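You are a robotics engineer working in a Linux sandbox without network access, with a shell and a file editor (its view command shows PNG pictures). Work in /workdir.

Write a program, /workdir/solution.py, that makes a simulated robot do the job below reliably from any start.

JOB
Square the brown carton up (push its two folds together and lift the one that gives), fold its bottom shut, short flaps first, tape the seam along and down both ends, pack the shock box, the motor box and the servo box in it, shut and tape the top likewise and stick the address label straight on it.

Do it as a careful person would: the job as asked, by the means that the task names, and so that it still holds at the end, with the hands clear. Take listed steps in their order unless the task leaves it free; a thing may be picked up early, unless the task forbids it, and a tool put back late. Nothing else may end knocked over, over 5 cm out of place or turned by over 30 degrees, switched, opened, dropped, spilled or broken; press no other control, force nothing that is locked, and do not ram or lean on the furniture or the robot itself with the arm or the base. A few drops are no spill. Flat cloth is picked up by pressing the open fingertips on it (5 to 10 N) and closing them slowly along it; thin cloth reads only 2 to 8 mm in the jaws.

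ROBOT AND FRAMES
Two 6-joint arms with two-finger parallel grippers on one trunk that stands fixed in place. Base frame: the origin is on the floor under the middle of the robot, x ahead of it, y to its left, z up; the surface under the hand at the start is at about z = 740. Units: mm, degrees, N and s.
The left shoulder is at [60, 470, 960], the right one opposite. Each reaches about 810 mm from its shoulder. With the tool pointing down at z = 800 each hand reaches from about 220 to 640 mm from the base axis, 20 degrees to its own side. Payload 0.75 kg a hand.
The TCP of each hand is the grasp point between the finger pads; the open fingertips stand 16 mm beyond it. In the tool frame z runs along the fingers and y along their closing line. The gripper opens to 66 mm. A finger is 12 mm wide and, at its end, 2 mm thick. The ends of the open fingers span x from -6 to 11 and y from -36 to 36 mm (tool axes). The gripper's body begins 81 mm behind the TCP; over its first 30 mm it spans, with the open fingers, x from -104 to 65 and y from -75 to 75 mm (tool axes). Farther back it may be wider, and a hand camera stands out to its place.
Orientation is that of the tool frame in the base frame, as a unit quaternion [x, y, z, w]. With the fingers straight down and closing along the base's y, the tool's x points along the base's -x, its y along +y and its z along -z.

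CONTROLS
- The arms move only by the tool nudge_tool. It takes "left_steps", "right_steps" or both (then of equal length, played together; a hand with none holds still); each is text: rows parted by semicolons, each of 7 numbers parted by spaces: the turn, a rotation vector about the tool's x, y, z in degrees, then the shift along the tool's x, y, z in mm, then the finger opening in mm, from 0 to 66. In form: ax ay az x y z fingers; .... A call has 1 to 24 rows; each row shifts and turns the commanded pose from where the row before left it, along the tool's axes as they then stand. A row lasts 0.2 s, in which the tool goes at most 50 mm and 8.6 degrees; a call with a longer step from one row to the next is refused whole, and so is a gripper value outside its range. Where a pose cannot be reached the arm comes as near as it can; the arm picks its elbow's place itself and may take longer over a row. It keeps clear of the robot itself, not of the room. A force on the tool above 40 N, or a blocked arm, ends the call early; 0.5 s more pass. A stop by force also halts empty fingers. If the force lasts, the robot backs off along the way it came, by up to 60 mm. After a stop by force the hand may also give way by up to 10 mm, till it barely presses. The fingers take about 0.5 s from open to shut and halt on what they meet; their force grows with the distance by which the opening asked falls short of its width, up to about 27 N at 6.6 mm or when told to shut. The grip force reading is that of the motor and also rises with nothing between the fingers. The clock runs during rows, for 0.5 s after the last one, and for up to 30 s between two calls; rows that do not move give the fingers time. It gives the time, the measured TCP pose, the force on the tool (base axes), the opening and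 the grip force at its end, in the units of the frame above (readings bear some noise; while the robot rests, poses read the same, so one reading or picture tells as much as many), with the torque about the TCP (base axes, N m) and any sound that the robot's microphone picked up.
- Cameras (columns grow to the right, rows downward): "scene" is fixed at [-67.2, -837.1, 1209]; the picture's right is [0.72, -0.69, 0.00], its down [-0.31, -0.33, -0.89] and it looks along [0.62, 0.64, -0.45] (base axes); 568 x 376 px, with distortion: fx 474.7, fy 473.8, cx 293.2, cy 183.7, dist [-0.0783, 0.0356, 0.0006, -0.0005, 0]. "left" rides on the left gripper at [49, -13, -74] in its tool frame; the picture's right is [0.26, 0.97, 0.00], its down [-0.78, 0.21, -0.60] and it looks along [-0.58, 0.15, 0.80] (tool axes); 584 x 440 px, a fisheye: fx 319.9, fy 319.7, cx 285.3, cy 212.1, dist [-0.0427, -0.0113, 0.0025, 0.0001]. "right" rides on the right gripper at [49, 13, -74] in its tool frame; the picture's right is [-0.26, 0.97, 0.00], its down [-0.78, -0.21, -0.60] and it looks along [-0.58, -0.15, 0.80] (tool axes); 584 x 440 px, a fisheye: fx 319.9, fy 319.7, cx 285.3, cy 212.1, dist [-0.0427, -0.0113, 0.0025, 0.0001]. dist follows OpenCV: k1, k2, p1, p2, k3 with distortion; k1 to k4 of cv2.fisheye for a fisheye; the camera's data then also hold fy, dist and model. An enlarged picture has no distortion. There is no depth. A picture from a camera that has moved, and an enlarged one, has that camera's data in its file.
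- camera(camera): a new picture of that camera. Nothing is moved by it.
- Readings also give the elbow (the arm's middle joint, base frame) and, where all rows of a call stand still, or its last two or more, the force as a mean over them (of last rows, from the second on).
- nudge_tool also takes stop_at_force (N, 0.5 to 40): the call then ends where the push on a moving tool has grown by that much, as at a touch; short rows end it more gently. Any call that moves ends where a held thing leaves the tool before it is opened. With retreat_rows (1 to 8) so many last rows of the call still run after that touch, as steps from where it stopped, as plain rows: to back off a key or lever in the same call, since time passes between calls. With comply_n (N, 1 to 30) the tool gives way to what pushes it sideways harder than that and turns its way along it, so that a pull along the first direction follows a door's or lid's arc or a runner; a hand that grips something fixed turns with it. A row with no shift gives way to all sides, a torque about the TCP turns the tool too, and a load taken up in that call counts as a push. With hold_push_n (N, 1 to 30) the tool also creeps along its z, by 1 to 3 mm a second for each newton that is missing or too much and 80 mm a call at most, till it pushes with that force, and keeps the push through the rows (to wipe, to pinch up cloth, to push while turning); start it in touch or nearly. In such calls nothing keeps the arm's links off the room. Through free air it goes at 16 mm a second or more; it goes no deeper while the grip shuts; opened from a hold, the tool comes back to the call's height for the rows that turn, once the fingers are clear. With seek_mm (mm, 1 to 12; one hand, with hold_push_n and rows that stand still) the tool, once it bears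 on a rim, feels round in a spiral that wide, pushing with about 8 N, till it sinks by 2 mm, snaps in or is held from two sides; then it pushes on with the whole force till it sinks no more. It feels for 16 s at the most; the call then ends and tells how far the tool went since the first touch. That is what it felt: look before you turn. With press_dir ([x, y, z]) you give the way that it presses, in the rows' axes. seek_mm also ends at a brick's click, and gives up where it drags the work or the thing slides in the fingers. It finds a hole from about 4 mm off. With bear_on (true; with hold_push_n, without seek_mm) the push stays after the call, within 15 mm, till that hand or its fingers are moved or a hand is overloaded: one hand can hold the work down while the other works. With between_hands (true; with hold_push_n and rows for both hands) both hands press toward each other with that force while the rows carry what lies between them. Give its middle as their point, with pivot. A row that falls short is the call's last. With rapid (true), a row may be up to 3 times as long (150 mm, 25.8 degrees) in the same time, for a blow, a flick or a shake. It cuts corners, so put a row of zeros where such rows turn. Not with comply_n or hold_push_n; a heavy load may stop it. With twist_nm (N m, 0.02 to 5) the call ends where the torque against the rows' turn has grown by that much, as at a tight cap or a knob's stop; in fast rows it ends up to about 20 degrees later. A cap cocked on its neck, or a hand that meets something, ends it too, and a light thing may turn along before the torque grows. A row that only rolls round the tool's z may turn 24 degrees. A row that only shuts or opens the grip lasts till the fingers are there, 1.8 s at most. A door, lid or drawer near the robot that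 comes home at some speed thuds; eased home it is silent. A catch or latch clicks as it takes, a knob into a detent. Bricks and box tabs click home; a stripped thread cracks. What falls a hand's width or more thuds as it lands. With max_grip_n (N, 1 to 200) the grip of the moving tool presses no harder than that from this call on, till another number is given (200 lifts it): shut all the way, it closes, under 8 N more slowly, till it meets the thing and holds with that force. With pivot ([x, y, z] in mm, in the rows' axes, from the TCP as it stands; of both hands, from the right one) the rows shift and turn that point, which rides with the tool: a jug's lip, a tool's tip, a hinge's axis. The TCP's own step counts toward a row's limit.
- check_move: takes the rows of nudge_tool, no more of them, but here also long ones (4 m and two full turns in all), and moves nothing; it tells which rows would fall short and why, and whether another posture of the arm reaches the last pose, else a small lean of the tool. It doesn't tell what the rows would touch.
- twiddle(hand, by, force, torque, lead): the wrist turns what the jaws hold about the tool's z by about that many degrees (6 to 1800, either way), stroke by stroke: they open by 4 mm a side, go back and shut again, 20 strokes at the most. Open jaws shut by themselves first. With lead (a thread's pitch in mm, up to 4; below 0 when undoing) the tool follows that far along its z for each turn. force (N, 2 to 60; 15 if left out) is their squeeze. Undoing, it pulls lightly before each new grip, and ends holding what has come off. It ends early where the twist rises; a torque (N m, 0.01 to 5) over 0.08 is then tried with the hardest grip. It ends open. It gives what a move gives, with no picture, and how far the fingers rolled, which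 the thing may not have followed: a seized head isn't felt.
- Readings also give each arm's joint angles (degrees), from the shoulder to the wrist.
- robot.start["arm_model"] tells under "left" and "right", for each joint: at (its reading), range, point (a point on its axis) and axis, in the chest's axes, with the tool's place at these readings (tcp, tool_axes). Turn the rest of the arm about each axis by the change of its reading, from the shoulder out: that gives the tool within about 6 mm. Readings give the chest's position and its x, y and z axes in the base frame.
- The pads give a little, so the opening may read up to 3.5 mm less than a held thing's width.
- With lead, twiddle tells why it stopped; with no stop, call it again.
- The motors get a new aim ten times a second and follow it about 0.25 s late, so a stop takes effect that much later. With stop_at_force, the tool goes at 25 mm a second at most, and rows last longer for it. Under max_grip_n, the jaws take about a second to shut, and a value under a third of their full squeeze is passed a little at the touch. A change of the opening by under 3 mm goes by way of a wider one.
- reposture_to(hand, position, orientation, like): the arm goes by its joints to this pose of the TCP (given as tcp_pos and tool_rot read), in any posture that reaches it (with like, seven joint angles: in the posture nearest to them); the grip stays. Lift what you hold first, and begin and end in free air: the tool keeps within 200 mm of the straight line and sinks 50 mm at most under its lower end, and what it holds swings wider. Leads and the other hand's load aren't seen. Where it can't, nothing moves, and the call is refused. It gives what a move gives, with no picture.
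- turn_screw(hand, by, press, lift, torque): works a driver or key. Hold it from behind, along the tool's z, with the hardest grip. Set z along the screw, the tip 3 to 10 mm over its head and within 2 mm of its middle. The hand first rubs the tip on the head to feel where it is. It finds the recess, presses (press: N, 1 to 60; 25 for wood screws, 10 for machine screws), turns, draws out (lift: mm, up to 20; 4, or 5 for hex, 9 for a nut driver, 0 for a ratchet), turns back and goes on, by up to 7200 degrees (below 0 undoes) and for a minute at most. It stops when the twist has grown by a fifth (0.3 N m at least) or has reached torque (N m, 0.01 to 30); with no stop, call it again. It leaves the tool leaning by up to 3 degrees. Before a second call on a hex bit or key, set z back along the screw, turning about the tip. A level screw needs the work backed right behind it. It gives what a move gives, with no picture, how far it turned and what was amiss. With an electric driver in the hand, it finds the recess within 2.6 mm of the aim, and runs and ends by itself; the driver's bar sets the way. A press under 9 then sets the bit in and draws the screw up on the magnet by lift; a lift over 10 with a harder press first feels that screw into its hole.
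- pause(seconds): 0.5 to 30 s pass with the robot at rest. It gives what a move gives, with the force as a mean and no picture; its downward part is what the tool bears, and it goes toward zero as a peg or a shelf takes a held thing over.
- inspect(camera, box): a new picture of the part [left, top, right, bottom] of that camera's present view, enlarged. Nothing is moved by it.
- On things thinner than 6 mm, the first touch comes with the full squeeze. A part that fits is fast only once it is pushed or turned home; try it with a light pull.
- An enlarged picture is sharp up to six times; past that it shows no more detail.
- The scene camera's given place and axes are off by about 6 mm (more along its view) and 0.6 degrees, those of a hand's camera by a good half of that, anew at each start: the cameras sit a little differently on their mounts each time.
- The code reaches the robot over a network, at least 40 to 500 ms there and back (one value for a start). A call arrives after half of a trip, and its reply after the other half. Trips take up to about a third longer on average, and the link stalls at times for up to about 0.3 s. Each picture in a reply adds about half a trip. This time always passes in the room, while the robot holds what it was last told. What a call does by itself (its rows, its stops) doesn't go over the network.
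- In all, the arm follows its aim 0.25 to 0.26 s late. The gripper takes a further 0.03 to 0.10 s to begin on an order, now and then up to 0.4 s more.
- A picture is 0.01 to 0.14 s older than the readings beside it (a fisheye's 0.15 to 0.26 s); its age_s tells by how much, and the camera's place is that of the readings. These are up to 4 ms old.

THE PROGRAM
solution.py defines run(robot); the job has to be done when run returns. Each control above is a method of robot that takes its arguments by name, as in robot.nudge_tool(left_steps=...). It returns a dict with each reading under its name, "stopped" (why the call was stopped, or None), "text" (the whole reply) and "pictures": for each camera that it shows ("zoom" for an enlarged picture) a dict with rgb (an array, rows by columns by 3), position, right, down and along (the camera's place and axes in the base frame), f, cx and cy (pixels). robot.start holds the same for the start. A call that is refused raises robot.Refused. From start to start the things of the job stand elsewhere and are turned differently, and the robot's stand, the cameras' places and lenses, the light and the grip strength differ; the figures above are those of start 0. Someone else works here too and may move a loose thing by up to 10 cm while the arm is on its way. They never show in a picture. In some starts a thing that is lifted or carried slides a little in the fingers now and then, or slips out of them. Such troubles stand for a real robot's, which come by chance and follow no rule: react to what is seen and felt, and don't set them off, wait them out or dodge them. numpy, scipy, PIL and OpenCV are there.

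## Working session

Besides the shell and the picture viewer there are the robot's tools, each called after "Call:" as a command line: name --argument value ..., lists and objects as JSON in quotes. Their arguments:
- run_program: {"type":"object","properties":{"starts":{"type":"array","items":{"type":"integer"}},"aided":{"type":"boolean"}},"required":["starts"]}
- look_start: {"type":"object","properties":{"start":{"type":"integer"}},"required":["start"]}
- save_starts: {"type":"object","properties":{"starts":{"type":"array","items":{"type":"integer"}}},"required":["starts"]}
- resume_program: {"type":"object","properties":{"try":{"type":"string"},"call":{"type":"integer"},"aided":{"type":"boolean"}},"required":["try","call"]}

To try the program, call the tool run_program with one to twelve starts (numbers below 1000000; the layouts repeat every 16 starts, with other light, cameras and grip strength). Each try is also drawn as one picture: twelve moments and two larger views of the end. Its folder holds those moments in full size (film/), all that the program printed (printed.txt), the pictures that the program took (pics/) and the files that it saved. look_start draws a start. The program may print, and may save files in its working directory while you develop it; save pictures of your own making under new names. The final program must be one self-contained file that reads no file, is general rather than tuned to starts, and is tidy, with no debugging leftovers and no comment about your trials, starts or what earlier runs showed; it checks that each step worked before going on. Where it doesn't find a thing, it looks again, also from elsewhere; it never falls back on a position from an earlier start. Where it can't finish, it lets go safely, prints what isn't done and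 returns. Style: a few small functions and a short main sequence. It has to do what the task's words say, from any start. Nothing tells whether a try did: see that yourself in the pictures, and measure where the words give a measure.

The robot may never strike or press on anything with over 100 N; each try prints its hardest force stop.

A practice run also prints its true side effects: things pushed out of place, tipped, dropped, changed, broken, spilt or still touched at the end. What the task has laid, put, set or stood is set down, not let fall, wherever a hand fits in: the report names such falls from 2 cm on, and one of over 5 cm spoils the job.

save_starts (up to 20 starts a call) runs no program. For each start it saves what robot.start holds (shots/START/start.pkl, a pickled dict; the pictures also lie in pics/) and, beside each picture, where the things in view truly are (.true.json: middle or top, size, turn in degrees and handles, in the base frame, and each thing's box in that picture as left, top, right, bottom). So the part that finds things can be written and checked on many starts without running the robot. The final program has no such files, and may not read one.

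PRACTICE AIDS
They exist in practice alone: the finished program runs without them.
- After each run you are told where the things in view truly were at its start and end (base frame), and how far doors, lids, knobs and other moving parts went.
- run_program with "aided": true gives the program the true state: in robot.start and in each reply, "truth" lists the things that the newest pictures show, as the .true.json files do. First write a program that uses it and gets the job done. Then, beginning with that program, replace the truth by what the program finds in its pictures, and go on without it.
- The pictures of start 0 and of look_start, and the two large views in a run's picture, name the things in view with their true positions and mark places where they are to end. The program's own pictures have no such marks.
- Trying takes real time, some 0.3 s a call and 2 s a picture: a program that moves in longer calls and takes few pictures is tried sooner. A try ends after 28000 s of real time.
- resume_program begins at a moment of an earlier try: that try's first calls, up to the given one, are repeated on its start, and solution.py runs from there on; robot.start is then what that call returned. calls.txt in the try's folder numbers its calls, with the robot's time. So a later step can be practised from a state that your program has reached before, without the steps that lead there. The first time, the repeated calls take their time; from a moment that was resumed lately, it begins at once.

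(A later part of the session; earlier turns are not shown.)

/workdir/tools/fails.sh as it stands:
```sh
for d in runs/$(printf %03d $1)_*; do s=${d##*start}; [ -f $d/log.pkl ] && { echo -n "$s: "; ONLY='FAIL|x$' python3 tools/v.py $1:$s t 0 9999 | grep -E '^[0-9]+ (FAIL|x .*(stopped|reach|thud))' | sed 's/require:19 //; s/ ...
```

Call:
run_program --starts '[4801,4802,4803,4804,4805,4806,4807,4808,4809,4812,4814,4815]' --aided true

```text
start 4801: the simulator could not run this start; take another

start 4802: the program ran to its end; ended at 1985 s after 723 calls; force stops 1, the hardest at 40 N; side effects: none; picture: runs/073_start4802/film.png
truly, at the start (base frame, mm): brown carton middle [383.0, -174.0, 742.0], turned -86.0 degrees; shock box middle [338.0, 175.0, 758.0], turned 76.0 degrees; brown carton inside top [338.0, -178.0, 818.0], turned -86.0 degrees; motor box middle [430.0, 214.0, 767.0], turned 76.0 degrees; servo box middle [402.0, 101.0, 762.0], turned 76.0 degrees; address label middle [575.0, 6.0, 815.0], turned -103.0 degrees; spares board middle [381.0, 174.0, 743.0], turned 76.0 degrees; brown carton left wall middle [380.0, -144.0, 748.0], turned to 2.0 degrees (shut 90.0, open 0.0); brown carton back wall middle [394.0, -324.0, 751.0], turned to 178.0 degrees (shut 90.0, open 0.0); brown carton left bottom flap middle [296.0, -151.0, 748.0], turned to 0.0 degrees (shut 90.0, open 0.0); brown carton front bottom flap middle [294.0, -181.0, 742.0], turned to 0.0 degrees (shut 90.0, open 0.0); brown carton left top flap middle [465.0, -138.0, 748.0], turned to 0.0 degrees (shut 90.0, open 0.0); brown carton back bottom flap middle [306.0, -331.0, 751.0], turned to 0.0 degrees (shut 90.0, open 0.0); brown carton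 front top flap middle [471.0, -168.0, 742.0], turned to 0.0 degrees (shut 90.0, open 0.0); brown carton back top flap middle [483.0, -317.0, 751.0], turned to 0.0 degrees (shut 90.0, open 0.0); label feeder middle [600.0, 0.0, 777.0], turned -103.0 degrees
truly, at the end (base frame, mm): brown carton middle [432.0, -198.0, 792.0], turned -63.0 degrees; address label middle [372.0, -223.0, 845.0], turned -156.0 degrees; brown carton left top flap middle [333.0, -173.0, 839.0], turned to 90.0 degrees (shut 90.0, open 0.0); brown carton right top flap middle [395.0, -296.0, 838.0], turned to 91.7 degrees (shut 90.0, open 0.0); brown carton left wall middle [315.0, -139.0, 792.0], turned to 88.6 degrees (shut 90.0, open 0.0); brown carton right wall middle [413.0, -329.0, 792.0], turned to 88.6 degrees (shut 90.0, open 0.0); red tape gun middle [447.0, -551.0, 769.0], turned 8.0 degrees; brown carton front top flap middle [398.0, -215.0, 843.0], turned to 90.3 degrees (shut 90.0, open 0.0); brown carton back top flap middle [330.0, -254.0, 843.0], turned to 90.1 degrees (shut 90.0, open 0.0); brown carton back wall middle [296.0, -271.0, 792.0], turned to 91.4 degrees (shut 90.0, open 0.0); spares board middle [381.0, 174.0, 743.0], turned 76.0 degrees; label feeder middle [600.0, 0.0, 777.0], turned -103.0 degrees
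truly, parts that move: brown carton left wall turns from 90 (shut) to 0 (open) degrees: 2 at the start, 2 to 135 on the way, 88.6 at the end; brown carton back wall turns from 90 (shut) to 0 (open) degrees: 178 at the start, 45 to 178 on the way, 91.4 at the end; brown carton left bottom flap turns from 90 (shut) to 0 (open) degrees: 0 at the start, 0 to 156.9 on the way, 89.7 at the end; brown carton front bottom flap turns from 90 (shut) to 0 (open) degrees: 0 at the start, -2.4 to 90.4 on the way, 90 at the end; brown carton left top flap turns from 90 (shut) to 0 (open) degrees: 0 at the start, -72.2 to 141.2 on the way, 90 at the end; brown carton back bottom flap turns from 90 (shut) to 0 (open) degrees: 0 at the start, -54.7 to 90.4 on the way, 90 at the end; brown carton front top flap turns from 90 (shut) to 0 (open) degrees: 0 at the start, -96.1 to 90.4 on the way, 90.3 at the end; brown carton back top flap turns from 90 (shut) to 0 (open) degrees: 0 at the start, -21.2 to 90.4 on the way, 90.1 at the end

start 4803: the program ran to its end; ended at 1604 s after 546 calls; force stops 0; side effects: none; picture: runs/073_start4803/film.png
truly, at the start (base frame, mm): brown carton middle [430.0, -216.0, 742.0], turned -72.0 degrees; shock box middle [395.0, 44.0, 758.0], turned 92.0 degrees; brown carton inside top [388.0, -230.0, 818.0], turned -72.0 degrees; motor box middle [473.0, 106.0, 767.0], turned 92.0 degrees; servo box middle [477.0, -9.0, 762.0], turned 92.0 degrees; address label middle [608.0, -36.0, 815.0], turned -120.0 degrees; brown carton front bottom flap middle [346.0, -243.0, 742.0], turned to 0.0 degrees (shut 90.0, open 0.0); brown carton left bottom flap middle [340.0, -213.0, 748.0], turned to 0.0 degrees (shut 90.0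, open 0.0); brown carton back bottom flap middle [392.0, -386.0, 751.0], turned to 0.0 degrees (shut 90.0, open 0.0); brown carton left wall middle [421.0, -187.0, 748.0], turned to 2.0 degrees (shut 90.0, open 0.0); brown carton back wall middle [477.0, -358.0, 751.0], turned to 178.0 degrees (shut 90.0, open 0.0); brown carton left top flap middle [501.0, -161.0, 748.0], turned to 0.0 degrees (shut 90.0, open 0.0); spares board middle [436.0, 55.0, 743.0], turned 92.0 degrees; brown carton front top flap middle [515.0, -188.0, 742.0], turned to 0.0 degrees (shut 90.0, open 0.0); brown carton back top flap middle [561.0, -331.0, 751.0], turned to 0.0 degrees (shut 90.0, open 0.0); label feeder middle [631.0, -49.0, 777.0], turned -120.0 degrees
truly, at the end (base frame, mm): brown carton middle [444.0, -239.0, 792.0], turned -63.0 degrees; address label middle [385.0, -260.0, 847.0], turned -155.0 degrees; brown carton left top flap middle [346.0, -214.0, 839.0], turned to 90.0 degrees (shut 90.0, open 0.0); brown carton right top flap middle [407.0, -337.0, 839.0], turned to 90.8 degrees (shut 90.0, open 0.0); brown carton left wall middle [328.0, -180.0, 792.0], turned to 88.7 degrees (shut 90.0, open 0.0); brown carton right wall middle [425.0, -371.0, 792.0], turned to 88.7 degrees (shut 90.0, open 0.0); brown carton front top flap middle [410.0, -256.0, 843.0], turned to 90.3 degrees (shut 90.0, open 0.0); brown carton back top flap middle [342.0, -294.0, 843.0], turned to 89.6 degrees (shut 90.0, open 0.0); red tape gun middle [492.0, -604.0, 769.0], turned 0.0 degrees; spares board middle [436.0, 55.0, 743.0], turned 92.0 degrees; brown carton back wall middle [308.0, -312.0, 792.0], turned to 91.3 degrees (shut 90.0, open 0.0); brown carton left bottom flap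 middle [346.0, -214.0, 745.0], turned to 89.7 degrees (shut 90.0, open 0.0); brown carton front bottom flap middle [410.0, -256.0, 742.0], turned to 90.0 degrees (shut 90.0, open 0.0); label feeder middle [631.0, -49.0, 777.0], turned -120.0 degrees
truly, parts that move: brown carton front bottom flap turns from 90 (shut) to 0 (open) degrees: 0 at the start, -3.2 to 90.4 on the way, 90 at the end; brown carton left bottom flap turns from 90 (shut) to 0 (open) degrees: 0 at the start, 0 to 154.6 on the way, 89.7 at the end; brown carton back bottom flap turns from 90 (shut) to 0 (open) degrees: 0 at the start, -53.1 to 90.4 on the way, 90 at the end; brown carton left wall turns from 90 (shut) to 0 (open) degrees: 2 at the start, 2 to 135 on the way, 88.7 at the end; brown carton back wall turns from 90 (shut) to 0 (open) degrees: 178 at the start, 45 to 178 on the way, 91.3 at the end; brown carton left top flap turns from 90 (shut) to 0 (open) degrees: 0 at the start, -73.2 to 141.1 on the way, 90 at the end; brown carton front top flap turns from 90 (shut) to 0 (open) degrees: 0 at the start, -106.8 to 90.4 on the way, 90.3 at the end; brown carton back top flap turns from 90 (shut) to 0 (open) degrees: 0 at the start, -21 to 90.4 on the way, 89.6 at the end

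start 4804: the program ran to its end; ended at 1622 s after 641 calls; force stops 2, the hardest at 55 N; side effects: none; picture: runs/073_start4804/film.png
truly, at the start (base frame, mm): brown carton middle [354.0, -149.0, 742.0], turned -85.0 degrees; shock box middle [294.0, 186.0, 758.0], turned 70.0 degrees; brown carton inside top [310.0, -153.0, 818.0], turned -85.0 degrees; motor box middle [390.0, 214.0, 767.0], turned 70.0 degrees; servo box middle [349.0, 106.0, 762.0], turned 70.0 degrees; address label middle [518.0, 12.0, 815.0], turned -84.0 degrees; spares board middle [337.0, 181.0, 743.0], turned 70.0 degrees; brown carton left wall middle [352.0, -119.0, 748.0], turned to 2.0 degrees (shut 90.0, open 0.0); brown carton left bottom flap middle [267.0, -126.0, 748.0], turned to 0.0 degrees (shut 90.0, open 0.0); brown carton front bottom flap middle [266.0, -157.0, 742.0], turned to 0.0 degrees (shut 90.0, open 0.0); brown carton left top flap middle [436.0, -112.0, 748.0], turned to 0.0 degrees (shut 90.0, open 0.0); brown carton back wall middle [367.0, -299.0, 751.0], turned to 178.0 degrees (shut 90.0, open 0.0); brown carton front top flap middle [443.0, -142.0, 742.0], turned to 0.0 degrees (shut 90.0, open 0.0); brown carton back bottom flap middle [278.0, -306.0, 751.0], turned to 0.0 degrees (shut 90.0, open 0.0); brown carton back top flap middle [455.0, -291.0, 751.0], turned to 0.0 degrees (shut 90.0, open 0.0); label feeder middle [544.0, 15.0, 777.0], turned -84.0 degrees
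truly, at the end (base frame, mm): brown carton middle [431.0, -188.0, 792.0], turned -61.0 degrees; shock box middle [402.0, -286.0, 759.0], turned -151.0 degrees; motor box middle [371.0, -237.0, 766.0], turned 30.0 degrees; address label middle [518.0, 12.0, 815.0], turned -84.0 degrees; brown carton left top flap middle [332.0, -166.0, 841.0], turned to 87.3 degrees (shut 90.0, open 0.0); brown carton front top flap middle [408.0, -201.0, 870.0], turned to 44.5 degrees (shut 90.0, open 0.0); brown carton back top flap middle [325.0, -250.0, 866.0], turned to 53.3 degrees (shut 90.0, open 0.0); brown carton left wall middle [313.0, -133.0, 792.0], turned to 89.0 degrees (shut 90.0, open 0.0); brown carton right top flap middle [398.0, -287.0, 838.0], turned to 91.7 degrees (shut 90.0, open 0.0); brown carton back wall middle [298.0, -265.0, 792.0], turned to 91.0 degrees (shut 90.0, open 0.0); red tape gun middle [337.0, -442.0, 767.0], turned 15.0 degrees; brown carton right wall middle [417.0, -320.0, 792.0], turned to 89.0 degrees (shut 90.0, open 0.0); brown carton right bottom flap middle [398.0, -287.0, 745.0], turned to 89.7 degrees (shut 90.0, open 0.0); label feeder middle [544.0, 15.0, 777.0], turned -84.0 degrees; spares board middle [337.0, 181.0, 743.0], turned 70.0 degrees
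truly, parts that move: brown carton left wall turns from 90 (shut) to 0 (open) degrees: 2 at the start, 2 to 135 on the way, 89 at the end; brown carton left bottom flap turns from 90 (shut) to 0 (open) degrees: 0 at the start, 0 to 156.5 on the way, 89.7 at the end; brown carton front bottom flap turns from 90 (shut) to 0 (open) degrees: 0 at the start, -3.1 to 90.5 on the way, 90 at the end; brown carton left top flap turns from 90 (shut) to 0 (open) degrees: 0 at the start, -71.8 to 141.2 on the way, 87.3 at the end; brown carton back wall turns from 90 (shut) to 0 (open) degrees: 178 at the start, 45 to 178 on the way, 91 at the end; brown carton front top flap turns from 90 (shut) to 0 (open) degrees: 0 at the start, -112.7 to 90.3 on the way, 44.5 at the end; brown carton back bottom flap turns from 90 (shut) to 0 (open) degrees: 0 at the start, -55.1 to 90.5 on the way, 90 at the end; brown carton back top flap turns from 90 (shut) to 0 (open) degrees: 0 at the start, -21.7 to 90.4 on the way, 53.3 at the end

start 4805: the program ran to its end; ended at 1213 s after 456 calls; force stops 2, the hardest at 40 N; side effects: none; picture: runs/073_start4805/film.png
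truly, at the start (base frame, mm): brown carton middle [436.0, -188.0, 742.0], turned -95.0 degrees; shock box middle [460.0, 75.0, 758.0], turned -92.0 degrees; brown carton inside top [391.0, -184.0, 818.0], turned -95.0 degrees; motor box middle [378.0, 18.0, 767.0], turned -92.0 degrees; servo box middle [382.0, 134.0, 762.0], turned -92.0 degrees; address label middle [569.0, 11.0, 815.0], turned -101.0 degrees; brown carton back wall middle [422.0, -338.0, 751.0], turned to 178.0 degrees (shut 90.0, open 0.0); spares board middle [418.0, 66.0, 743.0], turned -92.0 degrees; brown carton back top flap middle [510.0, -346.0, 751.0], turned to 0.0 degrees (shut 90.0, open 0.0); brown carton back bottom flap middle [333.0, -330.0, 751.0], turned to 0.0 degrees (shut 90.0, open 0.0); brown carton left wall middle [438.0, -158.0, 748.0], turned to 2.0 degrees (shut 90.0, open 0.0); brown carton front top flap middle [524.0, -196.0, 742.0], turned to 0.0 degrees (shut 90.0, open 0.0); brown carton left top flap middle [523.0, -166.0, 748.0], turned to 0.0 degrees (shut 90.0, open 0.0); brown carton front bottom flap middle [347.0, -180.0, 742.0], turned to 0.0 degrees (shut 90.0, open 0.0); brown carton left bottom flap middle [354.0, -151.0, 748.0], turned to 0.0 degrees (shut 90.0, open 0.0); label feeder middle [595.0, 6.0, 777.0], turned -101.0 degrees
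truly, at the end (base frame, mm): brown carton middle [440.0, -232.0, 792.0], turned -65.0 degrees; shock box middle [404.0, -327.0, 759.0], turned -157.0 degrees; motor box middle [379.0, -280.0, 767.0], turned -155.0 degrees; servo box middle [343.0, -212.0, 763.0], turned -156.0 degrees; address label middle [570.0, 11.0, 815.0], turned -101.0 degrees; brown carton right top flap middle [400.0, -328.0, 842.0], turned to 86.2 degrees (shut 90.0, open 0.0); brown carton left top flap middle [325.0, -170.0, 877.0], turned to 1.6 degrees (shut 90.0, open 0.0); brown carton back top flap middle [324.0, -287.0, 871.0], turned to 42.2 degrees (shut 90.0, open 0.0); brown carton front top flap middle [422.0, -241.0, 875.0], turned to 32.1 degrees (shut 90.0, open 0.0); brown carton right wall middle [416.0, -362.0, 792.0], turned to 89.9 degrees (shut 90.0, open 0.0); red tape gun middle [486.0, -565.0, 769.0], turned 5.0 degrees; brown carton back wall middle [301.0, -298.0, 792.0], turned to 90.1 degrees (shut 90.0, open 0.0); brown carton right bottom flap middle [400.0, -327.0, 745.0], turned to 89.7 degrees (shut 90.0, open 0.0); brown carton left wall middle [325.0, -169.0, 792.0], turned to 89.9 degrees (shut 90.0, open 0.0); brown carton back bottom flap middle [336.0, -282.0, 742.0], turned to 90.0 degrees (shut 90.0, open 0.0); brown carton front bottom flap middle [406.0, -249.0, 742.0], turned to 90.0 degrees (shut 90.0, open 0.0)
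truly, parts that move: brown carton back wall turns from 90 (shut) to 0 (open) degrees: 178 at the start, 45 to 178 on the way, 90.1 at the end; brown carton back top flap turns from 90 (shut) to 0 (open) degrees: 0 at the start, -20.7 to 74.6 on the way, 42.2 at the end; brown carton back bottom flap turns from 90 (shut) to 0 (open) degrees: 0 at the start, -56.3 to 90.4 on the way, 90 at the end; brown carton left wall turns from 90 (shut) to 0 (open) degrees: 2 at the start, 2 to 135 on the way, 89.9 at the end; brown carton front top flap turns from 90 (shut) to 0 (open) degrees: 0 at the start, -108.4 to 76.7 on the way, 32.1 at the end; brown carton left top flap turns from 90 (shut) to 0 (open) degrees: 0 at the start, -71.3 to 3 on the way, 1.6 at the end; brown carton front bottom flap turns from 90 (shut) to 0 (open) degrees: 0 at the start, -2.6 to 90.4 on the way, 90 at the end; brown carton left bottom flap turns from 90 (shut) to 0 (open) degrees: 0 at the start, 0 to 153.3 on the way, 89.7 at the end

start 4806: the program ran to its end; ended at 1507 s after 536 calls; force stops 0; side effects: none; picture: runs/073_start4806/film.png
truly, at the start (base frame, mm): brown carton middle [503.0, -113.0, 742.0], turned -97.0 degrees; shock box middle [409.0, 196.0, 758.0], turned -77.0 degrees; brown carton inside top [459.0, -108.0, 818.0], turned -97.0 degrees; motor box middle [344.0, 120.0, 767.0], turned -77.0 degrees; servo box middle [319.0, 233.0, 762.0], turned -77.0 degrees; address label middle [585.0, 154.0, 815.0], turned -96.0 degrees; spares board middle [370.0, 177.0, 743.0], turned -77.0 degrees; brown carton front bottom flap middle [415.0, -103.0, 742.0], turned to 0.0 degrees (shut 90.0, open 0.0); brown carton left bottom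 flap middle [423.0, -73.0, 748.0], turned to 0.0 degrees (shut 90.0, open 0.0); brown carton back bottom flap middle [398.0, -252.0, 751.0], turned to 0.0 degrees (shut 90.0, open 0.0); label feeder middle [611.0, 151.0, 777.0], turned -96.0 degrees; brown carton left wall middle [507.0, -83.0, 748.0], turned to 2.0 degrees (shut 90.0, open 0.0); brown carton back wall middle [486.0, -262.0, 751.0], turned to 178.0 degrees (shut 90.0, open 0.0); brown carton left top flap middle [591.0, -93.0, 748.0], turned to 0.0 degrees (shut 90.0, open 0.0); brown carton front top flap middle [592.0, -124.0, 742.0], turned to 0.0 degrees (shut 90.0, open 0.0); brown carton back top flap middle [574.0, -273.0, 751.0], turned to 0.0 degrees (shut 90.0, open 0.0)
truly, at the end (base frame, mm): brown carton middle [442.0, -171.0, 792.0], turned -59.0 degrees; address label middle [387.0, -195.0, 847.0], turned -150.0 degrees; brown carton right top flap middle [411.0, -272.0, 838.0], turned to 91.9 degrees (shut 90.0, open 0.0); brown carton left top flap middle [342.0, -153.0, 839.0], turned to 90.0 degrees (shut 90.0, open 0.0); red tape gun middle [442.0, -476.0, 769.0], turned -12.0 degrees; brown carton right wall middle [431.0, -304.0, 792.0], turned to 88.6 degrees (shut 90.0, open 0.0); brown carton left wall middle [322.0, -120.0, 792.0], turned to 88.6 degrees (shut 90.0, open 0.0); brown carton back top flap middle [344.0, -233.0, 843.0], turned to 89.8 degrees (shut 90.0, open 0.0); brown carton front top flap middle [409.0, -191.0, 843.0], turned to 90.3 degrees (shut 90.0, open 0.0); brown carton back wall middle [311.0, -253.0, 792.0], turned to 91.4 degrees (shut 90.0, open 0.0); spares board middle [371.0, 177.0, 743.0], turned -77.0 degrees; label feeder middle [611.0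, 151.0, 777.0], turned -96.0 degrees
truly, parts that move: brown carton front bottom flap turns from 90 (shut) to 0 (open) degrees: 0 at the start, -2.8 to 90.5 on the way, 90 at the end; brown carton left bottom flap turns from 90 (shut) to 0 (open) degrees: 0 at the start, 0 to 158.2 on the way, 89.7 at the end; brown carton back bottom flap turns from 90 (shut) to 0 (open) degrees: 0 at the start, -54.2 to 90.4 on the way, 90 at the end; brown carton left wall turns from 90 (shut) to 0 (open) degrees: 2 at the start, 2 to 135 on the way, 88.6 at the end; brown carton back wall turns from 90 (shut) to 0 (open) degrees: 178 at the start, 45 to 178 on the way, 91.4 at the end; brown carton left top flap turns from 90 (shut) to 0 (open) degrees: 0 at the start, -70.9 to 141.2 on the way, 90 at the end; brown carton front top flap turns from 90 (shut) to 0 (open) degrees: 0 at the start, -107.9 to 90.4 on the way, 90.3 at the end; brown carton back top flap turns from 90 (shut) to 0 (open) degrees: 0 at the start, -21 to 90.4 on the way, 89.8 at the end

start 4807: the program ran to its end; ended at 1672 s after 556 calls; force stops 0; side effects: none; picture: runs/073_start4807/film.png
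truly, at the start (base frame, mm): brown carton middle [464.0, -270.0, 742.0], turned -45.0 degrees; shock box middle [330.0, 169.0, 758.0], turned 78.0 degrees; brown carton inside top [432.0, -301.0, 818.0], turned -45.0 degrees; motor box middle [421.0, 211.0, 767.0], turned 78.0 degrees; servo box middle [397.0, 97.0, 762.0], turned 78.0 degrees; address label middle [592.0, -30.0, 815.0], turned -87.0 degrees; brown carton left wall middle [443.0, -249.0, 748.0], turned to 2.0 degrees (shut 90.0, open 0.0); brown carton left bottom flap middle [383.0, -308.0, 748.0], turned to 0.0 degrees (shut 90.0, open 0.0); brown carton front bottom flap middle [401.0, -332.0, 742.0], turned to 0.0 degrees (shut 90.0, open 0.0); spares board middle [374.0, 170.0, 743.0], turned 78.0 degrees; brown carton left top flap middle [504.0, -189.0, 748.0], turned to 0.0 degrees (shut 90.0, open 0.0); brown carton back wall middle [569.0, -377.0, 751.0], turned to 178.0 degrees (shut 90.0, open 0.0); brown carton front top flap middle [527.0, -208.0, 742.0], turned to 0.0 degrees (shut 90.0, open 0.0); brown carton back bottom flap middle [506.0, -439.0, 751.0], turned to 0.0 degrees (shut 90.0, open 0.0); brown carton back top flap middle [633.0, -315.0, 751.0], turned to 0.0 degrees (shut 90.0, open 0.0); label feeder middle [618.0, -29.0, 777.0], turned -87.0 degrees
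truly, at the end (base frame, mm): brown carton middle [445.0, -196.0, 792.0], turned -61.0 degrees; address label middle [387.0, -222.0, 848.0], turned -154.0 degrees; brown carton left top flap middle [346.0, -174.0, 839.0], turned to 90.0 degrees (shut 90.0, open 0.0); brown carton right top flap middle [411.0, -295.0, 838.0], turned to 91.6 degrees (shut 90.0, open 0.0); brown carton left wall middle [327.0, -141.0, 792.0], turned to 88.6 degrees (shut 90.0, open 0.0); brown carton right wall middle [430.0, -328.0, 792.0], turned to 88.6 degrees (shut 90.0, open 0.0); red tape gun middle [454.0, -560.0, 769.0], turned 3.0 degrees; brown carton back top flap middle [345.0, -255.0, 843.0], turned to 89.7 degrees (shut 90.0, open 0.0); brown carton front top flap middle [412.0, -214.0, 843.0], turned to 90.3 degrees (shut 90.0, open 0.0); brown carton back wall middle [312.0, -273.0, 792.0], turned to 91.4 degrees (shut 90.0, open 0.0); spares board middle [374.0, 170.0, 743.0], turned 78.0 degrees; label feeder middle [618.0, -29.0, 777.0], turned -87.0 degrees
truly, parts that move: brown carton left wall turns from 90 (shut) to 0 (open) degrees: 2 at the start, 2 to 135 on the way, 88.6 at the end; brown carton left bottom flap turns from 90 (shut) to 0 (open) degrees: 0 at the start, 0 to 158.7 on the way, 89.7 at the end; brown carton front bottom flap turns from 90 (shut) to 0 (open) degrees: 0 at the start, -2.5 to 90.5 on the way, 90 at the end; brown carton left top flap turns from 90 (shut) to 0 (open) degrees: 0 at the start, -74.4 to 141.2 on the way, 90 at the end; brown carton back wall turns from 90 (shut) to 0 (open) degrees: 178 at the start, 45 to 178 on the way, 91.4 at the end; brown carton front top flap turns from 90 (shut) to 0 (open) degrees: 0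 at the start, -112.5 to 90.4 on the way, 90.3 at the end; brown carton back bottom flap turns from 90 (shut) to 0 (open) degrees: 0 at the start, -54.2 to 90.4 on the way, 90 at the end; brown carton back top flap turns from 90 (shut) to 0 (open) degrees: 0 at the start, -22.1 to 90.4 on the way, 89.7 at the end

start 4808: the program ran to its end; ended at 1281 s after 474 calls; force stops 0; side effects: none; picture: runs/073_start4808/film.png
truly, at the start (base frame, mm): shock box middle [344.0, 198.0, 758.0], turned 66.0 degrees; brown carton inside top [468.0, -175.0, 818.0], turned -85.0 degrees; motor box middle [441.0, 221.0, 767.0], turned 66.0 degrees; servo box middle [394.0, 115.0, 762.0], turned 66.0 degrees; address label middle [569.0, 78.0, 815.0], turned -99.0 degrees; brown carton left bottom flap middle [426.0, -149.0, 748.0], turned to 0.0 degrees (shut 90.0, open 0.0); brown carton front bottom flap middle [424.0, -179.0, 742.0], turned to 0.0 degrees (shut 90.0, open 0.0); brown carton left wall middle [510.0, -142.0, 748.0], turned to 2.0 degrees (shut 90.0, open 0.0); brown carton back bottom flap middle [437.0, -329.0, 751.0], turned to 0.0 degrees (shut 90.0, open 0.0); brown carton left top flap middle [595.0, -135.0, 748.0], turned to 0.0 degrees (shut 90.0, open 0.0); brown carton back wall middle [525.0, -321.0, 751.0], turned to 178.0 degrees (shut 90.0, open 0.0); brown carton front top flap middle [601.0, -164.0, 742.0], turned to 0.0 degrees (shut 90.0, open 0.0); spares board middle [386.0, 190.0, 743.0], turned 66.0 degrees; brown carton back top flap middle [614.0, -314.0, 751.0], turned to 0.0 degrees (shut 90.0, open 0.0); label feeder middle [595.0, 74.0, 777.0], turned -99.0 degrees; red tape gun middle [442.0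, -525.0, 769.0], turned -1.0 degrees
truly, at the end (base frame, mm): brown carton middle [444.0, -188.0, 792.0], turned -61.0 degrees; address label middle [390.0, -214.0, 847.0], turned -152.0 degrees; brown carton right top flap middle [411.0, -287.0, 838.0], turned to 91.8 degrees (shut 90.0, open 0.0); brown carton left top flap middle [345.0, -167.0, 839.0], turned to 90.0 degrees (shut 90.0, open 0.0); red tape gun middle [444.0, -519.0, 769.0], turned 4.0 degrees; brown carton right wall middle [430.0, -320.0, 792.0], turned to 88.7 degrees (shut 90.0, open 0.0); brown carton left wall middle [325.0, -134.0, 792.0], turned to 88.7 degrees (shut 90.0, open 0.0); brown carton back top flap middle [345.0, -247.0, 843.0], turned to 89.8 degrees (shut 90.0, open 0.0); brown carton front top flap middle [411.0, -207.0, 843.0], turned to 90.3 degrees (shut 90.0, open 0.0); brown carton back wall middle [311.0, -266.0, 792.0], turned to 91.3 degrees (shut 90.0, open 0.0); spares board middle [386.0, 190.0, 743.0], turned 66.0 degrees; label feeder middle [595.0, 74.0, 777.0], turned -99.0 degrees
truly, parts that move: brown carton left bottom flap turns from 90 (shut) to 0 (open) degrees: 0 at the start, 0 to 159.2 on the way, 89.7 at the end; brown carton front bottom flap turns from 90 (shut) to 0 (open) degrees: 0 at the start, -2.4 to 90.5 on the way, 90 at the end; brown carton left wall turns from 90 (shut) to 0 (open) degrees: 2 at the start, 2 to 135 on the way, 88.7 at the end; brown carton back bottom flap turns from 90 (shut) to 0 (open) degrees: 0 at the start, -55.2 to 90.4 on the way, 90 at the end; brown carton left top flap turns from 90 (shut) to 0 (open) degrees: 0 at the start, -71.4 to 141.3 on the way, 90 at the end; brown carton back wall turns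 from 90 (shut) to 0 (open) degrees: 178 at the start, 45 to 178 on the way, 91.3 at the end; brown carton front top flap turns from 90 (shut) to 0 (open) degrees: 0 at the start, -111.2 to 90.4 on the way, 90.3 at the end; brown carton back top flap turns from 90 (shut) to 0 (open) degrees: 0 at the start, -21.5 to 90.4 on the way, 89.8 at the end

start 4809: the simulator could not run this start; take another

start 4812: the program ran to its end; ended at 674 s after 253 calls; force stops 0; side effects: none; picture: runs/073_start4812/film.png
truly, at the start (base frame, mm): brown carton middle [410.0, -236.0, 742.0], turned -73.0 degrees; shock box middle [421.0, 56.0, 758.0], turned -105.0 degrees; brown carton inside top [367.0, -249.0, 818.0], turned -73.0 degrees; motor box middle [328.0, 19.0, 767.0], turned -105.0 degrees; servo box middle [359.0, 131.0, 762.0], turned -105.0 degrees; address label middle [559.0, -17.0, 815.0], turned -75.0 degrees; brown carton left bottom flap middle [320.0, -233.0, 748.0], turned to 0.0 degrees (shut 90.0, open 0.0); brown carton front bottom flap middle [325.0, -263.0, 742.0], turned to 0.0 degrees (shut 90.0, open 0.0); brown carton left wall middle [401.0, -208.0, 748.0], turned to 2.0 degrees (shut 90.0, open 0.0); brown carton back bottom flap middle [370.0, -406.0, 751.0], turned to 0.0 degrees (shut 90.0, open 0.0); brown carton back wall middle [454.0, -379.0, 751.0], turned to 178.0 degrees (shut 90.0, open 0.0); brown carton left top flap middle [482.0, -182.0, 748.0], turned to 0.0 degrees (shut 90.0, open 0.0); brown carton front top flap middle [495.0, -210.0, 742.0], turned to 0.0 degrees (shut 90.0, open 0.0); spares board middle [378.0, 57.0, 743.0], turned -105.0 degrees; brown carton back top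 flap middle [539.0, -353.0, 751.0], turned to 0.0 degrees (shut 90.0, open 0.0); red tape gun middle [446.0, -610.0, 769.0], turned 2.0 degrees
truly, at the end (base frame, mm): brown carton middle [395.0, -340.0, 866.0], turned -32.0 degrees; shock box middle [421.0, 56.0, 758.0], turned -105.0 degrees; brown carton inside top [435.0, -274.0, 911.0], turned -32.0 degrees; motor box middle [328.0, 19.0, 767.0], turned -105.0 degrees; servo box middle [359.0, 131.0, 762.0], turned -105.0 degrees; address label middle [559.0, -17.0, 815.0], turned -75.0 degrees; brown carton front bottom flap middle [414.0, -307.0, 917.0], turned to 90.2 degrees (shut 90.0, open 0.0)
truly, parts that move: brown carton left bottom flap turns from 90 (shut) to 0 (open) degrees: 0 at the start, 0 to 153.4 on the way, 92.6 at the end; brown carton front bottom flap turns from 90 (shut) to 0 (open) degrees: 0 at the start, -2.9 to 90.4 on the way, 90.2 at the end; brown carton left wall turns from 90 (shut) to 0 (open) degrees: 2 at the start, 2 to 135 on the way, 87.5 at the end; brown carton back bottom flap turns from 90 (shut) to 0 (open) degrees: 0 at the start, -54.5 to 90.4 on the way, 90.4 at the end; brown carton back wall turns from 90 (shut) to 0 (open) degrees: 178 at the start, 45 to 178 on the way, 92.5 at the end; brown carton left top flap turns from 90 (shut) to 0 (open) degrees: 0 at the start, 0 to 0.4 on the way, 0.3 at the end; brown carton front top flap turns from 90 (shut) to 0 (open) degrees: 0 at the start, -4.7 to 1.8 on the way, 0.3 at the end; brown carton back top flap turns from 90 (shut) to 0 (open) degrees: 0 at the start, 0 to 6.9 on the way, 1.5 at the end

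start 4814: the program ran to its end; ended at 832 s after 330 calls; force stops 1, the hardest at 40 N; side effects: none; picture: runs/073_start4814/film.png
truly, at the start (base frame, mm): shock box middle [359.0, 155.0, 758.0], turned 93.0 degrees; brown carton inside top [414.0, -227.0, 818.0], turned -84.0 degrees; motor box middle [437.0, 219.0, 767.0], turned 93.0 degrees; servo box middle [442.0, 103.0, 762.0], turned 93.0 degrees; address label middle [551.0, -11.0, 815.0], turned -93.0 degrees; brown carton left bottom flap middle [370.0, -201.0, 748.0], turned to 0.0 degrees (shut 90.0, open 0.0); brown carton front bottom flap middle [370.0, -231.0, 742.0], turned to 0.0 degrees (shut 90.0, open 0.0); brown carton left wall middle [455.0, -192.0, 748.0], turned to 2.0 degrees (shut 90.0, open 0.0); spares board middle [401.0, 167.0, 743.0], turned 93.0 degrees; brown carton back bottom flap middle [385.0, -380.0, 751.0], turned to 0.0 degrees (shut 90.0, open 0.0); brown carton back wall middle [473.0, -371.0, 751.0], turned to 178.0 degrees (shut 90.0, open 0.0); brown carton left top flap middle [539.0, -183.0, 748.0], turned to 0.0 degrees (shut 90.0, open 0.0); brown carton front top flap middle [546.0, -213.0, 742.0], turned to 0.0 degrees (shut 90.0, open 0.0); brown carton back top flap middle [562.0, -362.0, 751.0], turned to 0.0 degrees (shut 90.0, open 0.0); label feeder middle [577.0, -13.0, 777.0], turned -93.0 degrees
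truly, at the end (base frame, mm): brown carton middle [334.0, -279.0, 866.0], turned -51.0 degrees; shock box middle [359.0, 155.0, 758.0], turned 93.0 degrees; brown carton inside top [393.0, -230.0, 911.0], turned -51.0 degrees; motor box middle [437.0, 219.0, 767.0], turned 93.0 degrees; servo box middle [442.0, 103.0, 762.0], turned 93.0 degrees; address label middle [551.0, -11.0, 815.0], turned -93.0 degrees; brown carton left bottom flap middle [350.0, -180.0, 911.0], turned to 93.5 degrees (shut 90.0, open 0.0); brown carton front bottom flap middle [363.0, -255.0, 917.0], turned to 90.4 degrees (shut 90.0, open 0.0); brown carton back bottom flap middle [427.0, -211.0, 917.0], turned to 90.3 degrees (shut 90.0, open 0.0); brown carton left wall middle [327.0, -150.0, 866.0], turned to 87.4 degrees (shut 90.0, open 0.0); brown carton right bottom flap middle [440.0, -285.0, 912.0], turned to 91.3 degrees (shut 90.0, open 0.0); brown carton back wall middle [456.0, -186.0, 866.0], turned to 92.6 degrees (shut 90.0, open 0.0); brown carton right wall middle [463.0, -315.0, 866.0], turned to 87.4 degrees (shut 90.0, open 0.0); brown carton left top flap middle [328.0, -150.0, 782.0], turned to 0.8 degrees (shut 90.0, open 0.0); brown carton front top flap middle [334.0, -279.0, 778.0], turned to 0.5 degrees (shut 90.0, open 0.0); brown carton back top flap middle [456.0, -187.0, 778.0], turned to 0.8 degrees (shut 90.0, open 0.0)
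truly, parts that move: brown carton left bottom flap turns from 90 (shut) to 0 (open) degrees: 0 at the start, 0 to 155.3 on the way, 93.5 at the end; brown carton front bottom flap turns from 90 (shut) to 0 (open) degrees: 0 at the start, -2.6 to 90.4 on the way, 90.4 at the end; brown carton left wall turns from 90 (shut) to 0 (open) degrees: 2 at the start, 2 to 135 on the way, 87.4 at the end; brown carton back bottom flap turns from 90 (shut) to 0 (open) degrees: 0 at the start, -54.2 to 90.4 on the way, 90.3 at the end; brown carton back wall turns from 90 (shut) to 0 (open) degrees: 178 at the start, 45 to 178 on the way, 92.6 at the end; brown carton left top flap turns from 90 (shut) to 0 (open) degrees: 0 at the start, 0 to 1.3 on the way, 0.8 at the end; brown carton front top flap turns from 90 (shut) to 0 (open) degrees: 0 at the start, -0.9 to 2.4 on the way, 0.5 at the end; brown carton back top flap turns from 90 (shut) to 0 (open) degrees: 0 at the start, 0 to 2.8 on the way, 0.8 at the end

start 4815: the simulator could not run this start; take another
```

```bash
cd /workdir; bash tools/fails.sh 73 130; ALL=1 python3 tools/amb2.py 73; python3 tools/rel.py 73 | cut -c1-220
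```

```text
4802: 163 tape_left_en:1109 ('the tape is not cut',);231 tape_left_en:1109 ('the tape is not cut',);299 tape_left_en:1109 ('the tape is not cut',);446 check_hold:307 ('the left hand does not hold the shock box',);468 x take_box:1205 bring_box_ne:1238 stopped in row 7 (left hand): the force on the tool passed its limit at 40 N (the readings a;469 check_reply:281 take_box:1205 ('stopped in row 7 (left hand): the force on the tool passed its limit at 40 N (the readings are;
4803: 163 tape_right_e:1075 tape_seam:1145 ('the tape does not take on the right end',);210 tape_right_e:1075 tape_seam:1145 ('the tape does not take on the right end',);
4804: 139 take_gun:1056 ('the tape gun has slipped in the fingers',);145 x put_gun_back:1130 _exit_wrappe:482 stopped in row 6 (right hand): the force on the tool passed its limit at 40 N (the readin;147 check_reply:281 put_gun_back:1130 ('stopped in row 6 (right hand): the force on the tool passed its limit at 40 N (the reading;197 tape_left_en:1109 ('the tape is not cut',);326 locate:705 spread_far_f:988 ('the carton does not stand as it should',);349 locate:705 spread_far_f:988 ('the carton does not stand as it should',);408 check_hold:307 ('the right hand does not hold the shock box',);577 take_gun:1056 ('the tape gun has slipped in the fingers',);581 x travel:291 put_gun_back:1129 stopped in row 1 (right hand): the held thing left the tool; the commanded pose is now the meas;583 check_reply:281 travel:291 ('stopped in row 1 (right hand): the held thing left the tool; the commanded pose is now the measur;601 x take_gun:1044 tape_seam:1143 right hand out of reach, approached as far as the arm can: row 2 (row 2: the arm would meet the;602 check_reply:287 take_gun:1044 ('a hand cannot reach its place',);616 x take_gun:1044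 tape_seam:1143 stopped in row 11 (right hand): the force on the tool passed its limit at 55 N (the readings ar;618 check_reply:281 take_gun:1044 ('stopped in row 11 (right hand): the force on the tool passed its limit at 55 N (the readings a;633 x take_gun:1044 tape_seam:1143 right hand out of reach, approached as far as the arm can: row 7 (row 7: the arm would meet the;634 check_reply:287 take_gun:1044 ('a hand cannot reach its place',);640 main:0 ('tape the top',);
4805: 260 check_hold:307 ('the right hand does not hold the shock box',);395 x hold_seam:943 fold_long_fl:964 stopped in row 3 (left hand): the force on the tool passed its limit at 40 N (the readings ar;396 check_reply:281 hold_seam:943 ('stopped in row 3 (left hand): the force on the tool passed its limit at 40 N (the readings are;409 check_hold:307 ('the right hand does not hold the flap',);421 check_hold:307 ('the right hand does not hold the flap',);445 x hold_seam:943 fold_long_fl:964 stopped in row 3 (left hand): the force on the tool passed its limit at 40 N (the readings ar;446 check_reply:281 hold_seam:943 ('stopped in row 3 (left hand): the force on the tool passed its limit at 40 N (the readings are;455 main:0 ("fold the top's long flaps",);
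4806: 233 spread_far_f:1002 ('the far flap has sprung back',);279 check_hold:307 ('the left hand does not hold the shock box',);
4807: 258 spread_far_f:1002 ('the far flap has sprung back',);455 take_gun:1056 ('the tape gun has slipped in the fingers',);
4808: 
4812: 149 tape_lid:1085 ('the tape does not take on the seam',);203 tape_left_en:1107 ('the tape does not take on the left end',);229 locate:705 ('the carton does not stand as it should',);243 locate:705 ('the carton does not stand as it should',);252 main:0 ('tape the bottom',);
4814: 160 x roll_gun:1024 tape_left_en:1106 heard: rip stopped in row 5 (left hand): the force on the tool passed its limit at 40 N (the;161 check_reply:281 roll_gun:1024 ('stopped in row 5 (left hand): the force on the tool passed its limit at 40 N (the readings are;221 tape_right_e:1075 tape_seam:1145 ('the tape does not take on the right end',);267 tape_right_e:1075 tape_seam:1145 ('the tape does not take on the right end',);313 tape_right_e:1075 tape_seam:1145 ('the tape does not take on the right end',);329 main:0 ('tape the bottom',);
4802 381 H171 | l 74 72 66 66 69 54 5 2 top 63 66 61 | r 41 43 41 40 31 22 8 5 top 28 46 52
4802 685 H101 | l 62 60 57 51 48 47 42 33 top 64 66 65 | r 32 31 33 32 32 33 32 30 top 59 52 35
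4803 279 H171 | l 76 73 71 73 72 50 2 1 top 65 66 60 | r 15 14 13 13 13 12 7 1 top 39 56 61
4803 511 H101 | l 76 70 71 67 62 58 52 45 top 66 67 65 | r 31 28 28 30 32 33 36 35 top 68 59 37
4804 279 H171 | l 69 65 62 59 58 60 33 3 top 64 66 63 | r 15 13 14 13 12 11 8 1 top 33 50 53
4805 179 H171 | l 81 82 81 80 80 77 21 1 top 63 63 60 | r 13 13 16 20 26 25 9 2 top 29 48 54
4806 176 H171 | l 73 70 67 65 63 34 2 0 top 62 64 61 | r 33 33 31 31 33 33 3 1 top 55 49 31
4806 499 H101 | l 57 55 53 36 27 42 39 34 top 61 63 63 | r 32 30 33 32 32 32 30 31 top 57 50 29
4807 199 H171 | l 75 70 70 70 67 56 9 0 top 65 68 66 | r 33 35 30 33 31 38 26 2 top 56 51 35
4807 521 H101 | l 58 52 52 49 45 43 42 35 top 63 66 65 | r 31 33 29 31 30 29 30 33 top 58 49 29
4808 175 H171 | l 73 71 70 67 64 64 44 4 top 62 64 60 | r 24 20 18 15 18 18 5 2 top 48 62 61
4808 436 H101 | l 57 56 52 49 47 44 41 39 top 62 64 62 | r 32 35 31 32 33 33 35 36 top 64 55 32
4802 142 B seam 1,1 q15 rol -0/50 T11 r.rr...rr.rrr.rrr..r...r.......S
4802 210 B seam -1,5 q0 rol 0/51 T10 r.rr...rr.rrr.rrr..r...rr.......S
4802 278 B seam -4,-3 q0 rol -0/50 T9 r.rr...rr.rrr.rrr..r...rr.......S
4802 346 B seam -5,-2 q0 rol 0/51 T10 rr.r..rr.rrr.rrr..r...r..S
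4802 650 T seam -1,0 q14 rol -0/51 T7 rSr.rr.r..rr.rr.rrr.r.r...rrSr.r.S
4803 150 B seam -15,-10 q7 rol 0/51 T0 r.rS...r.rS...r.S
4803 197 B seam -16,1 q14 rol 1/50 T3 r.rS...r.rS...r.S
4803 244 B seam -18,-1 q14 rol 0/50 T5 rr...rr.rr.rrr.r.r...rrr..S
4803 476 T seam -1,1 q13 rol 1/50 T-2 rSr.rr.r..r.rrr.rrr.rr....rrr.Sr.rrS
4804 176 B seam 3,1 q15 rol 0/50 T3 r.rr...rr.rr.rrr..r...rr.......S
4804 244 B seam -6,0 q0 rol 0/51 T2 r.rr.r..rr.rr.rr.r.r...rrr..S
4805 144 B seam -1,0 q15 rol 1/50 T7 rr...rrr.rr.rr.r.r...rrr..S
4806 141 B seam 3,3 q15 rol 0/50 T5 r.rr...rr.rr.rrrr.r....rrr..S
4806 464 T seam 0,2 q14 rol 0/50 T1 rSr.rr...rrr.rr.rr.rr....rr..S
4807 164 B seam 2,0 q15 rol 0/51 T-2 r.rr...rr.rr.rrr.r....rrr..S
4807 486 T seam -1,-1 q14 rol 0/51 T-5 rSr.rr...rr.rrr.rrr.r.r...rrSr.r.S
4808 140 B seam 2,0 q14 rol 0/52 T-1 r.rr.r..rr.rr.rrr.r.r...rr..S
4808 401 T seam -1,-1 q13 rol 0/51 T-3 rSr.rr.r..r.rrr.rrr.r.r...rrr.Sr.rS
4812 141 B seam -1,0 q15 rol 0/51 T12 r.rrr...r...S
4812 182 B seam 0,2 q14 rol 1/50 T14 r.rr...rr.rrr.rr.rr..........S
4814 143 B seam 5,3 q15 rol 2/50 T10 rr...rr.rr.rr.r.r...rr.r..S
4814 208 B seam 16,-1 q0 rol 1/50 T6 r.rS...r.S...r.S
4814 254 B seam 11,-2 q0 rol 1/50 T6 r.rS...r.S...r.S
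4814 300 B seam 8,-1 q0 rol 1/49 T6 r.rS...r.S...r.S
```

```bash
cd /workdir; cat tools/lw.py; cat tools/rel.py; python3 tools/lw.py 'tape_left_end' 73:4802 73:4804 73:4808 | cut -c1-150
```

```text
"""lw.py regex run:start...: roller place (from the hand's reading) and forces in the carton's frame during run_tape"""
import sys,re; sys.path.insert(0,'tools')
from data import *
for r in sys.argv[2:]:
    log,notes=pickle.load(open(rd(r)+'/log.pkl','rb')); line=''; last=None
    for e in log:
        if e[1]=='nudge_tool' and e[5][0].startswith(('roll:','roll_gun:')) and re.search(sys.argv[1],e[5][1]):
            n=[x for x in notes if x[0]<e[0] and 'take_gun' in x[2][0] and x[1]=='fit'][-1]; g=thaw(e[4]['g']); C=g['carton']
            if n[0]!=last: line+=f"\n{r[-4:]} {e[0]} H{C.p[2]-740:.0f} {np.round(n[3][0]).astype(int)}"; last=n[0]
            a=Arm('right',1); vars(a).update(thaw(e[4]['right'])); a.read(e[3]); G=C.inverse()@a.pose@gun_grip(*n[3][0]).inverse()
            p=G.at(ROLLER)-8*Z; lean=np.degrees(np.arctan2(-G.R[0,0],-G.R[2,0])); f=C.R.T@a.force
            h=''.join(x.partition('heard:')[2] for x in e[3]['extra']).replace('rip','r').replace('snap','S').replace(', ','').strip()
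            line+=f" | {p[0]:.0f},{p[1]:.0f},{p[2]:.0f} l{lean:.0f} f{f[0]:.0f},{f[2]:.0f} g{a.pose.gap:.1f} {h}"
    print(re.sub(' +',' ',line.strip()))
import sys; sys.path.insert(0,'tools')
from data import *
import multiprocessing as mp
def seam(view,C):
    ends=block(np.arange(-22,23),np.arange(-22,23),(0,))[:,:2]; ends=ends[abs(ends[:,0]-ends[:,1])<20]
    t=np.linspace(0,1,30)[None,:,None]
    P=np.array([-95,0,6])*(1-t)+np.array([90,0,6])*t+Y*(ends[:,0,None,None]*(1-t)+ends[:,1,None,None]*t)
    a,b,c=(view.sample(view.light,C.at(P+Y*d)) for d in(-3,0,3))
    sc=np.clip(1-b/(np.minimum(a,c)+1e-3),-.15,.15).mean(1); return ends[sc.argmax()],sc.max()
def one(d):
    if not os.path.exists(d+'/log.pkl'): return ''
    log,notes=pickle.load(open(d+'/log.pkl','rb')); line=''
    for s in shots(d):
        if s[1]=='left' and 'take_gun' in s[6][0]:
            v=view(s); C=thaw(s[5]['g'])['carton']; H=round(C.p[2]-740)
            n0,q0=[n for n in notes if n[0]==s[0] and n[1]=='fit'][-1][3]; G=thaw(s[5]['right'])['pose']@gun_grip(*n0).inverse()
            e,q=seam(v,C); zs=np.arange(-45,46.); m=v.sample(v.mask('taped card'),G.at(block((ROLLER[0],),(ROLLER[1]-10,),zs))[None])[0]
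            w=s[3].get('inside'); snd=''
            for x in log:
                if x[0]>s[0]:
                    if not x[5][0].startswith('roll'):
                        if 'put_gun' in ' '.join(x[5]): break
                        continue
                    snd+=''.join(z.partition('heard:')[2] for z in x[3]['extra']).replace('rip','r').replace('snap','S').replace(', ','').strip()+'.'
            line+=f"{d[-4:]} {s[0]} {'BT'[H<150]} seam {e[0]:.0f},{e[1]:.0f} q{q*100:.0f} rol {(m*zs).sum()/(m.sum()+.01):.0f}/{m.sum():.0f} T{C.inverse().at(w['top'])[1]:.0f} {snd.strip('.')}\n"
    return line
if __name__=='__main__':
    print(''.join(mp.Pool(2).map(one,[d for a in sys.argv[1:] for d in sorted(glob.glob(f'runs/0{a}*'))])))
4802 156 H171 [50 15 -2] | 134,5,1 l59 f-7,-4 g21.7 | 133,3,-6 l66 f2,-1 g21.7 | 108,2,-29 l67 f8,-2 g23.2 r | 104,2,-44 l67 f7,-2 g24.4 | 101,1,-45 l
4802 224 H171 [52 12 2] | 132,5,3 l60 f-9,-5 g21.7 | 131,3,-4 l66 f1,-2 g21.7 | 109,1,-29 l66 f9,-2 g23.8 rr | 108,1,-46 l66 f9,-2 g23.6 | 103,1,-45 l
4802 292 H171 [51 14 2] | 131,5,4 l60 f-9,-6 g21.8 | 131,4,-5 l66 f-1,-3 g21.8 | 109,1,-29 l66 f9,-3 g23.3 rr | 109,1,-45 l66 f10,-0 g23.4 | 103,0,-45
4802 360 H171 [50 12 0] | 130,6,3 l55 f-9,-6 g21.8 | 130,5,-5 l61 f-0,-2 g21.8 | 106,2,-29 l62 f6,-1 g23.4 r | 101,2,-46 l62 f8,-1 g24.3 | 99,1,-44 l4
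4802 664 H101 [51 10 0] | 131,5,-1 l59 f-9,-4 g21.9 | 129,2,-9 l66 f-6,-3 g21.9 | 110,3,-31 l67 f8,-1 g24.2 rrSr | 109,5,-48 l67 f4,-1 g24.8 r | 104,1
4804 190 H171 [35 10 -4] | 130,8,-0 l59 f-7,-5 g21.6 | 129,7,-6 l66 f-1,-4 g21.6 | 105,4,-28 l67 f7,-1 g23.8 rr | 102,3,-44 l67 f8,-1 g24.0 | 98,2,-42
4804 258 H171 [39 9 -4] | 130,8,2 l59 f-7,-6 g21.5 | 130,6,-5 l66 f-1,-2 g21.5 | 108,3,-28 l67 f8,-2 g23.8 rrr | 107,2,-42 l67 f8,-1 g23.6 | 100,3,-44
4808 154 H171 [49 12 -6] | 131,5,0 l59 f-8,-6 g21.7 | 129,5,-6 l66 f-5,-4 g21.7 | 107,2,-29 l67 f8,-1 g22.9 rr | 105,2,-44 l67 f9,-1 g23.2 | 99,3,-47 
4808 415 H101 [52 11 -1] | 132,1,-1 l59 f-9,-5 g21.5 | 131,-1,-9 l65 f2,-3 g21.5 | 111,-1,-32 l66 f9,-2 g22.8 rrr | 111,-2,-48 l66 f8,-1 g22.9 Sr | 10
```

```bash
cd /workdir; python3 tools/lw.py 'tape_' 73:4812 73:4814 | cut -c1-150 | head -75; diff <(sed -n '/^def tape_left_end/,/^def withdraw/p' tmp/src_066/job.py) /dev/null | head -30
```

```text
4812 142 H171 [46 1 -9] | -149,0,45 l-11 f-4,-1 g21.7 | -125,-2,-54 l-11 f-5,-2 g21.7 | -102,2,-35 l-13 f-9,-9 g23.1 r | -100,-2,5 l-13 f-7,-4 g23.1 r
4812 183 H171 [36 9 -5] | -147,1,46 l-11 f-4,-1 g21.9 | -127,-2,-54 l-10 f-5,-4 g21.9 | -101,2,-35 l-13 f-7,-8 g24.1 r | -98,1,1 l-13 f-8,-8 g24.1 rr 
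4814 144 H171 [37 14 3] | -146,3,47 l-11 f-3,-1 g21.7 | -126,-0,-52 l-10 f-4,-3 g21.7 | -100,4,-33 l-12 f-6,-8 g23.3 | -98,2,1 l-13 f-7,-8 g23.3 rr | 
4814 209 H171 [49 14 -2] | -148,4,43 l-11 f-6,-1 g21.7 | -125,3,-56 l-10 f-6,-3 g21.7 | -101,6,-36 l-12 f-8,-8 g22.8 | -98,4,0 l-13 f-8,-7 g22.8 r | -
4814 255 H171 [35 14 2] | -147,4,43 l-11 f-6,-2 g21.6 | -125,3,-56 l-11 f-6,-5 g21.6 | -98,3,-35 l-13 f-7,-8 g23.5 | -95,2,1 l-13 f-8,-8 g23.5 r | -20
4814 301 H171 [36 15 1] | -149,5,44 l-11 f-6,-2 g21.6 | -125,2,-55 l-11 f-6,-4 g21.6 | -99,3,-36 l-13 f-7,-9 g23.3 | -96,3,1 l-14 f-7,-9 g23.3 r | -21
```

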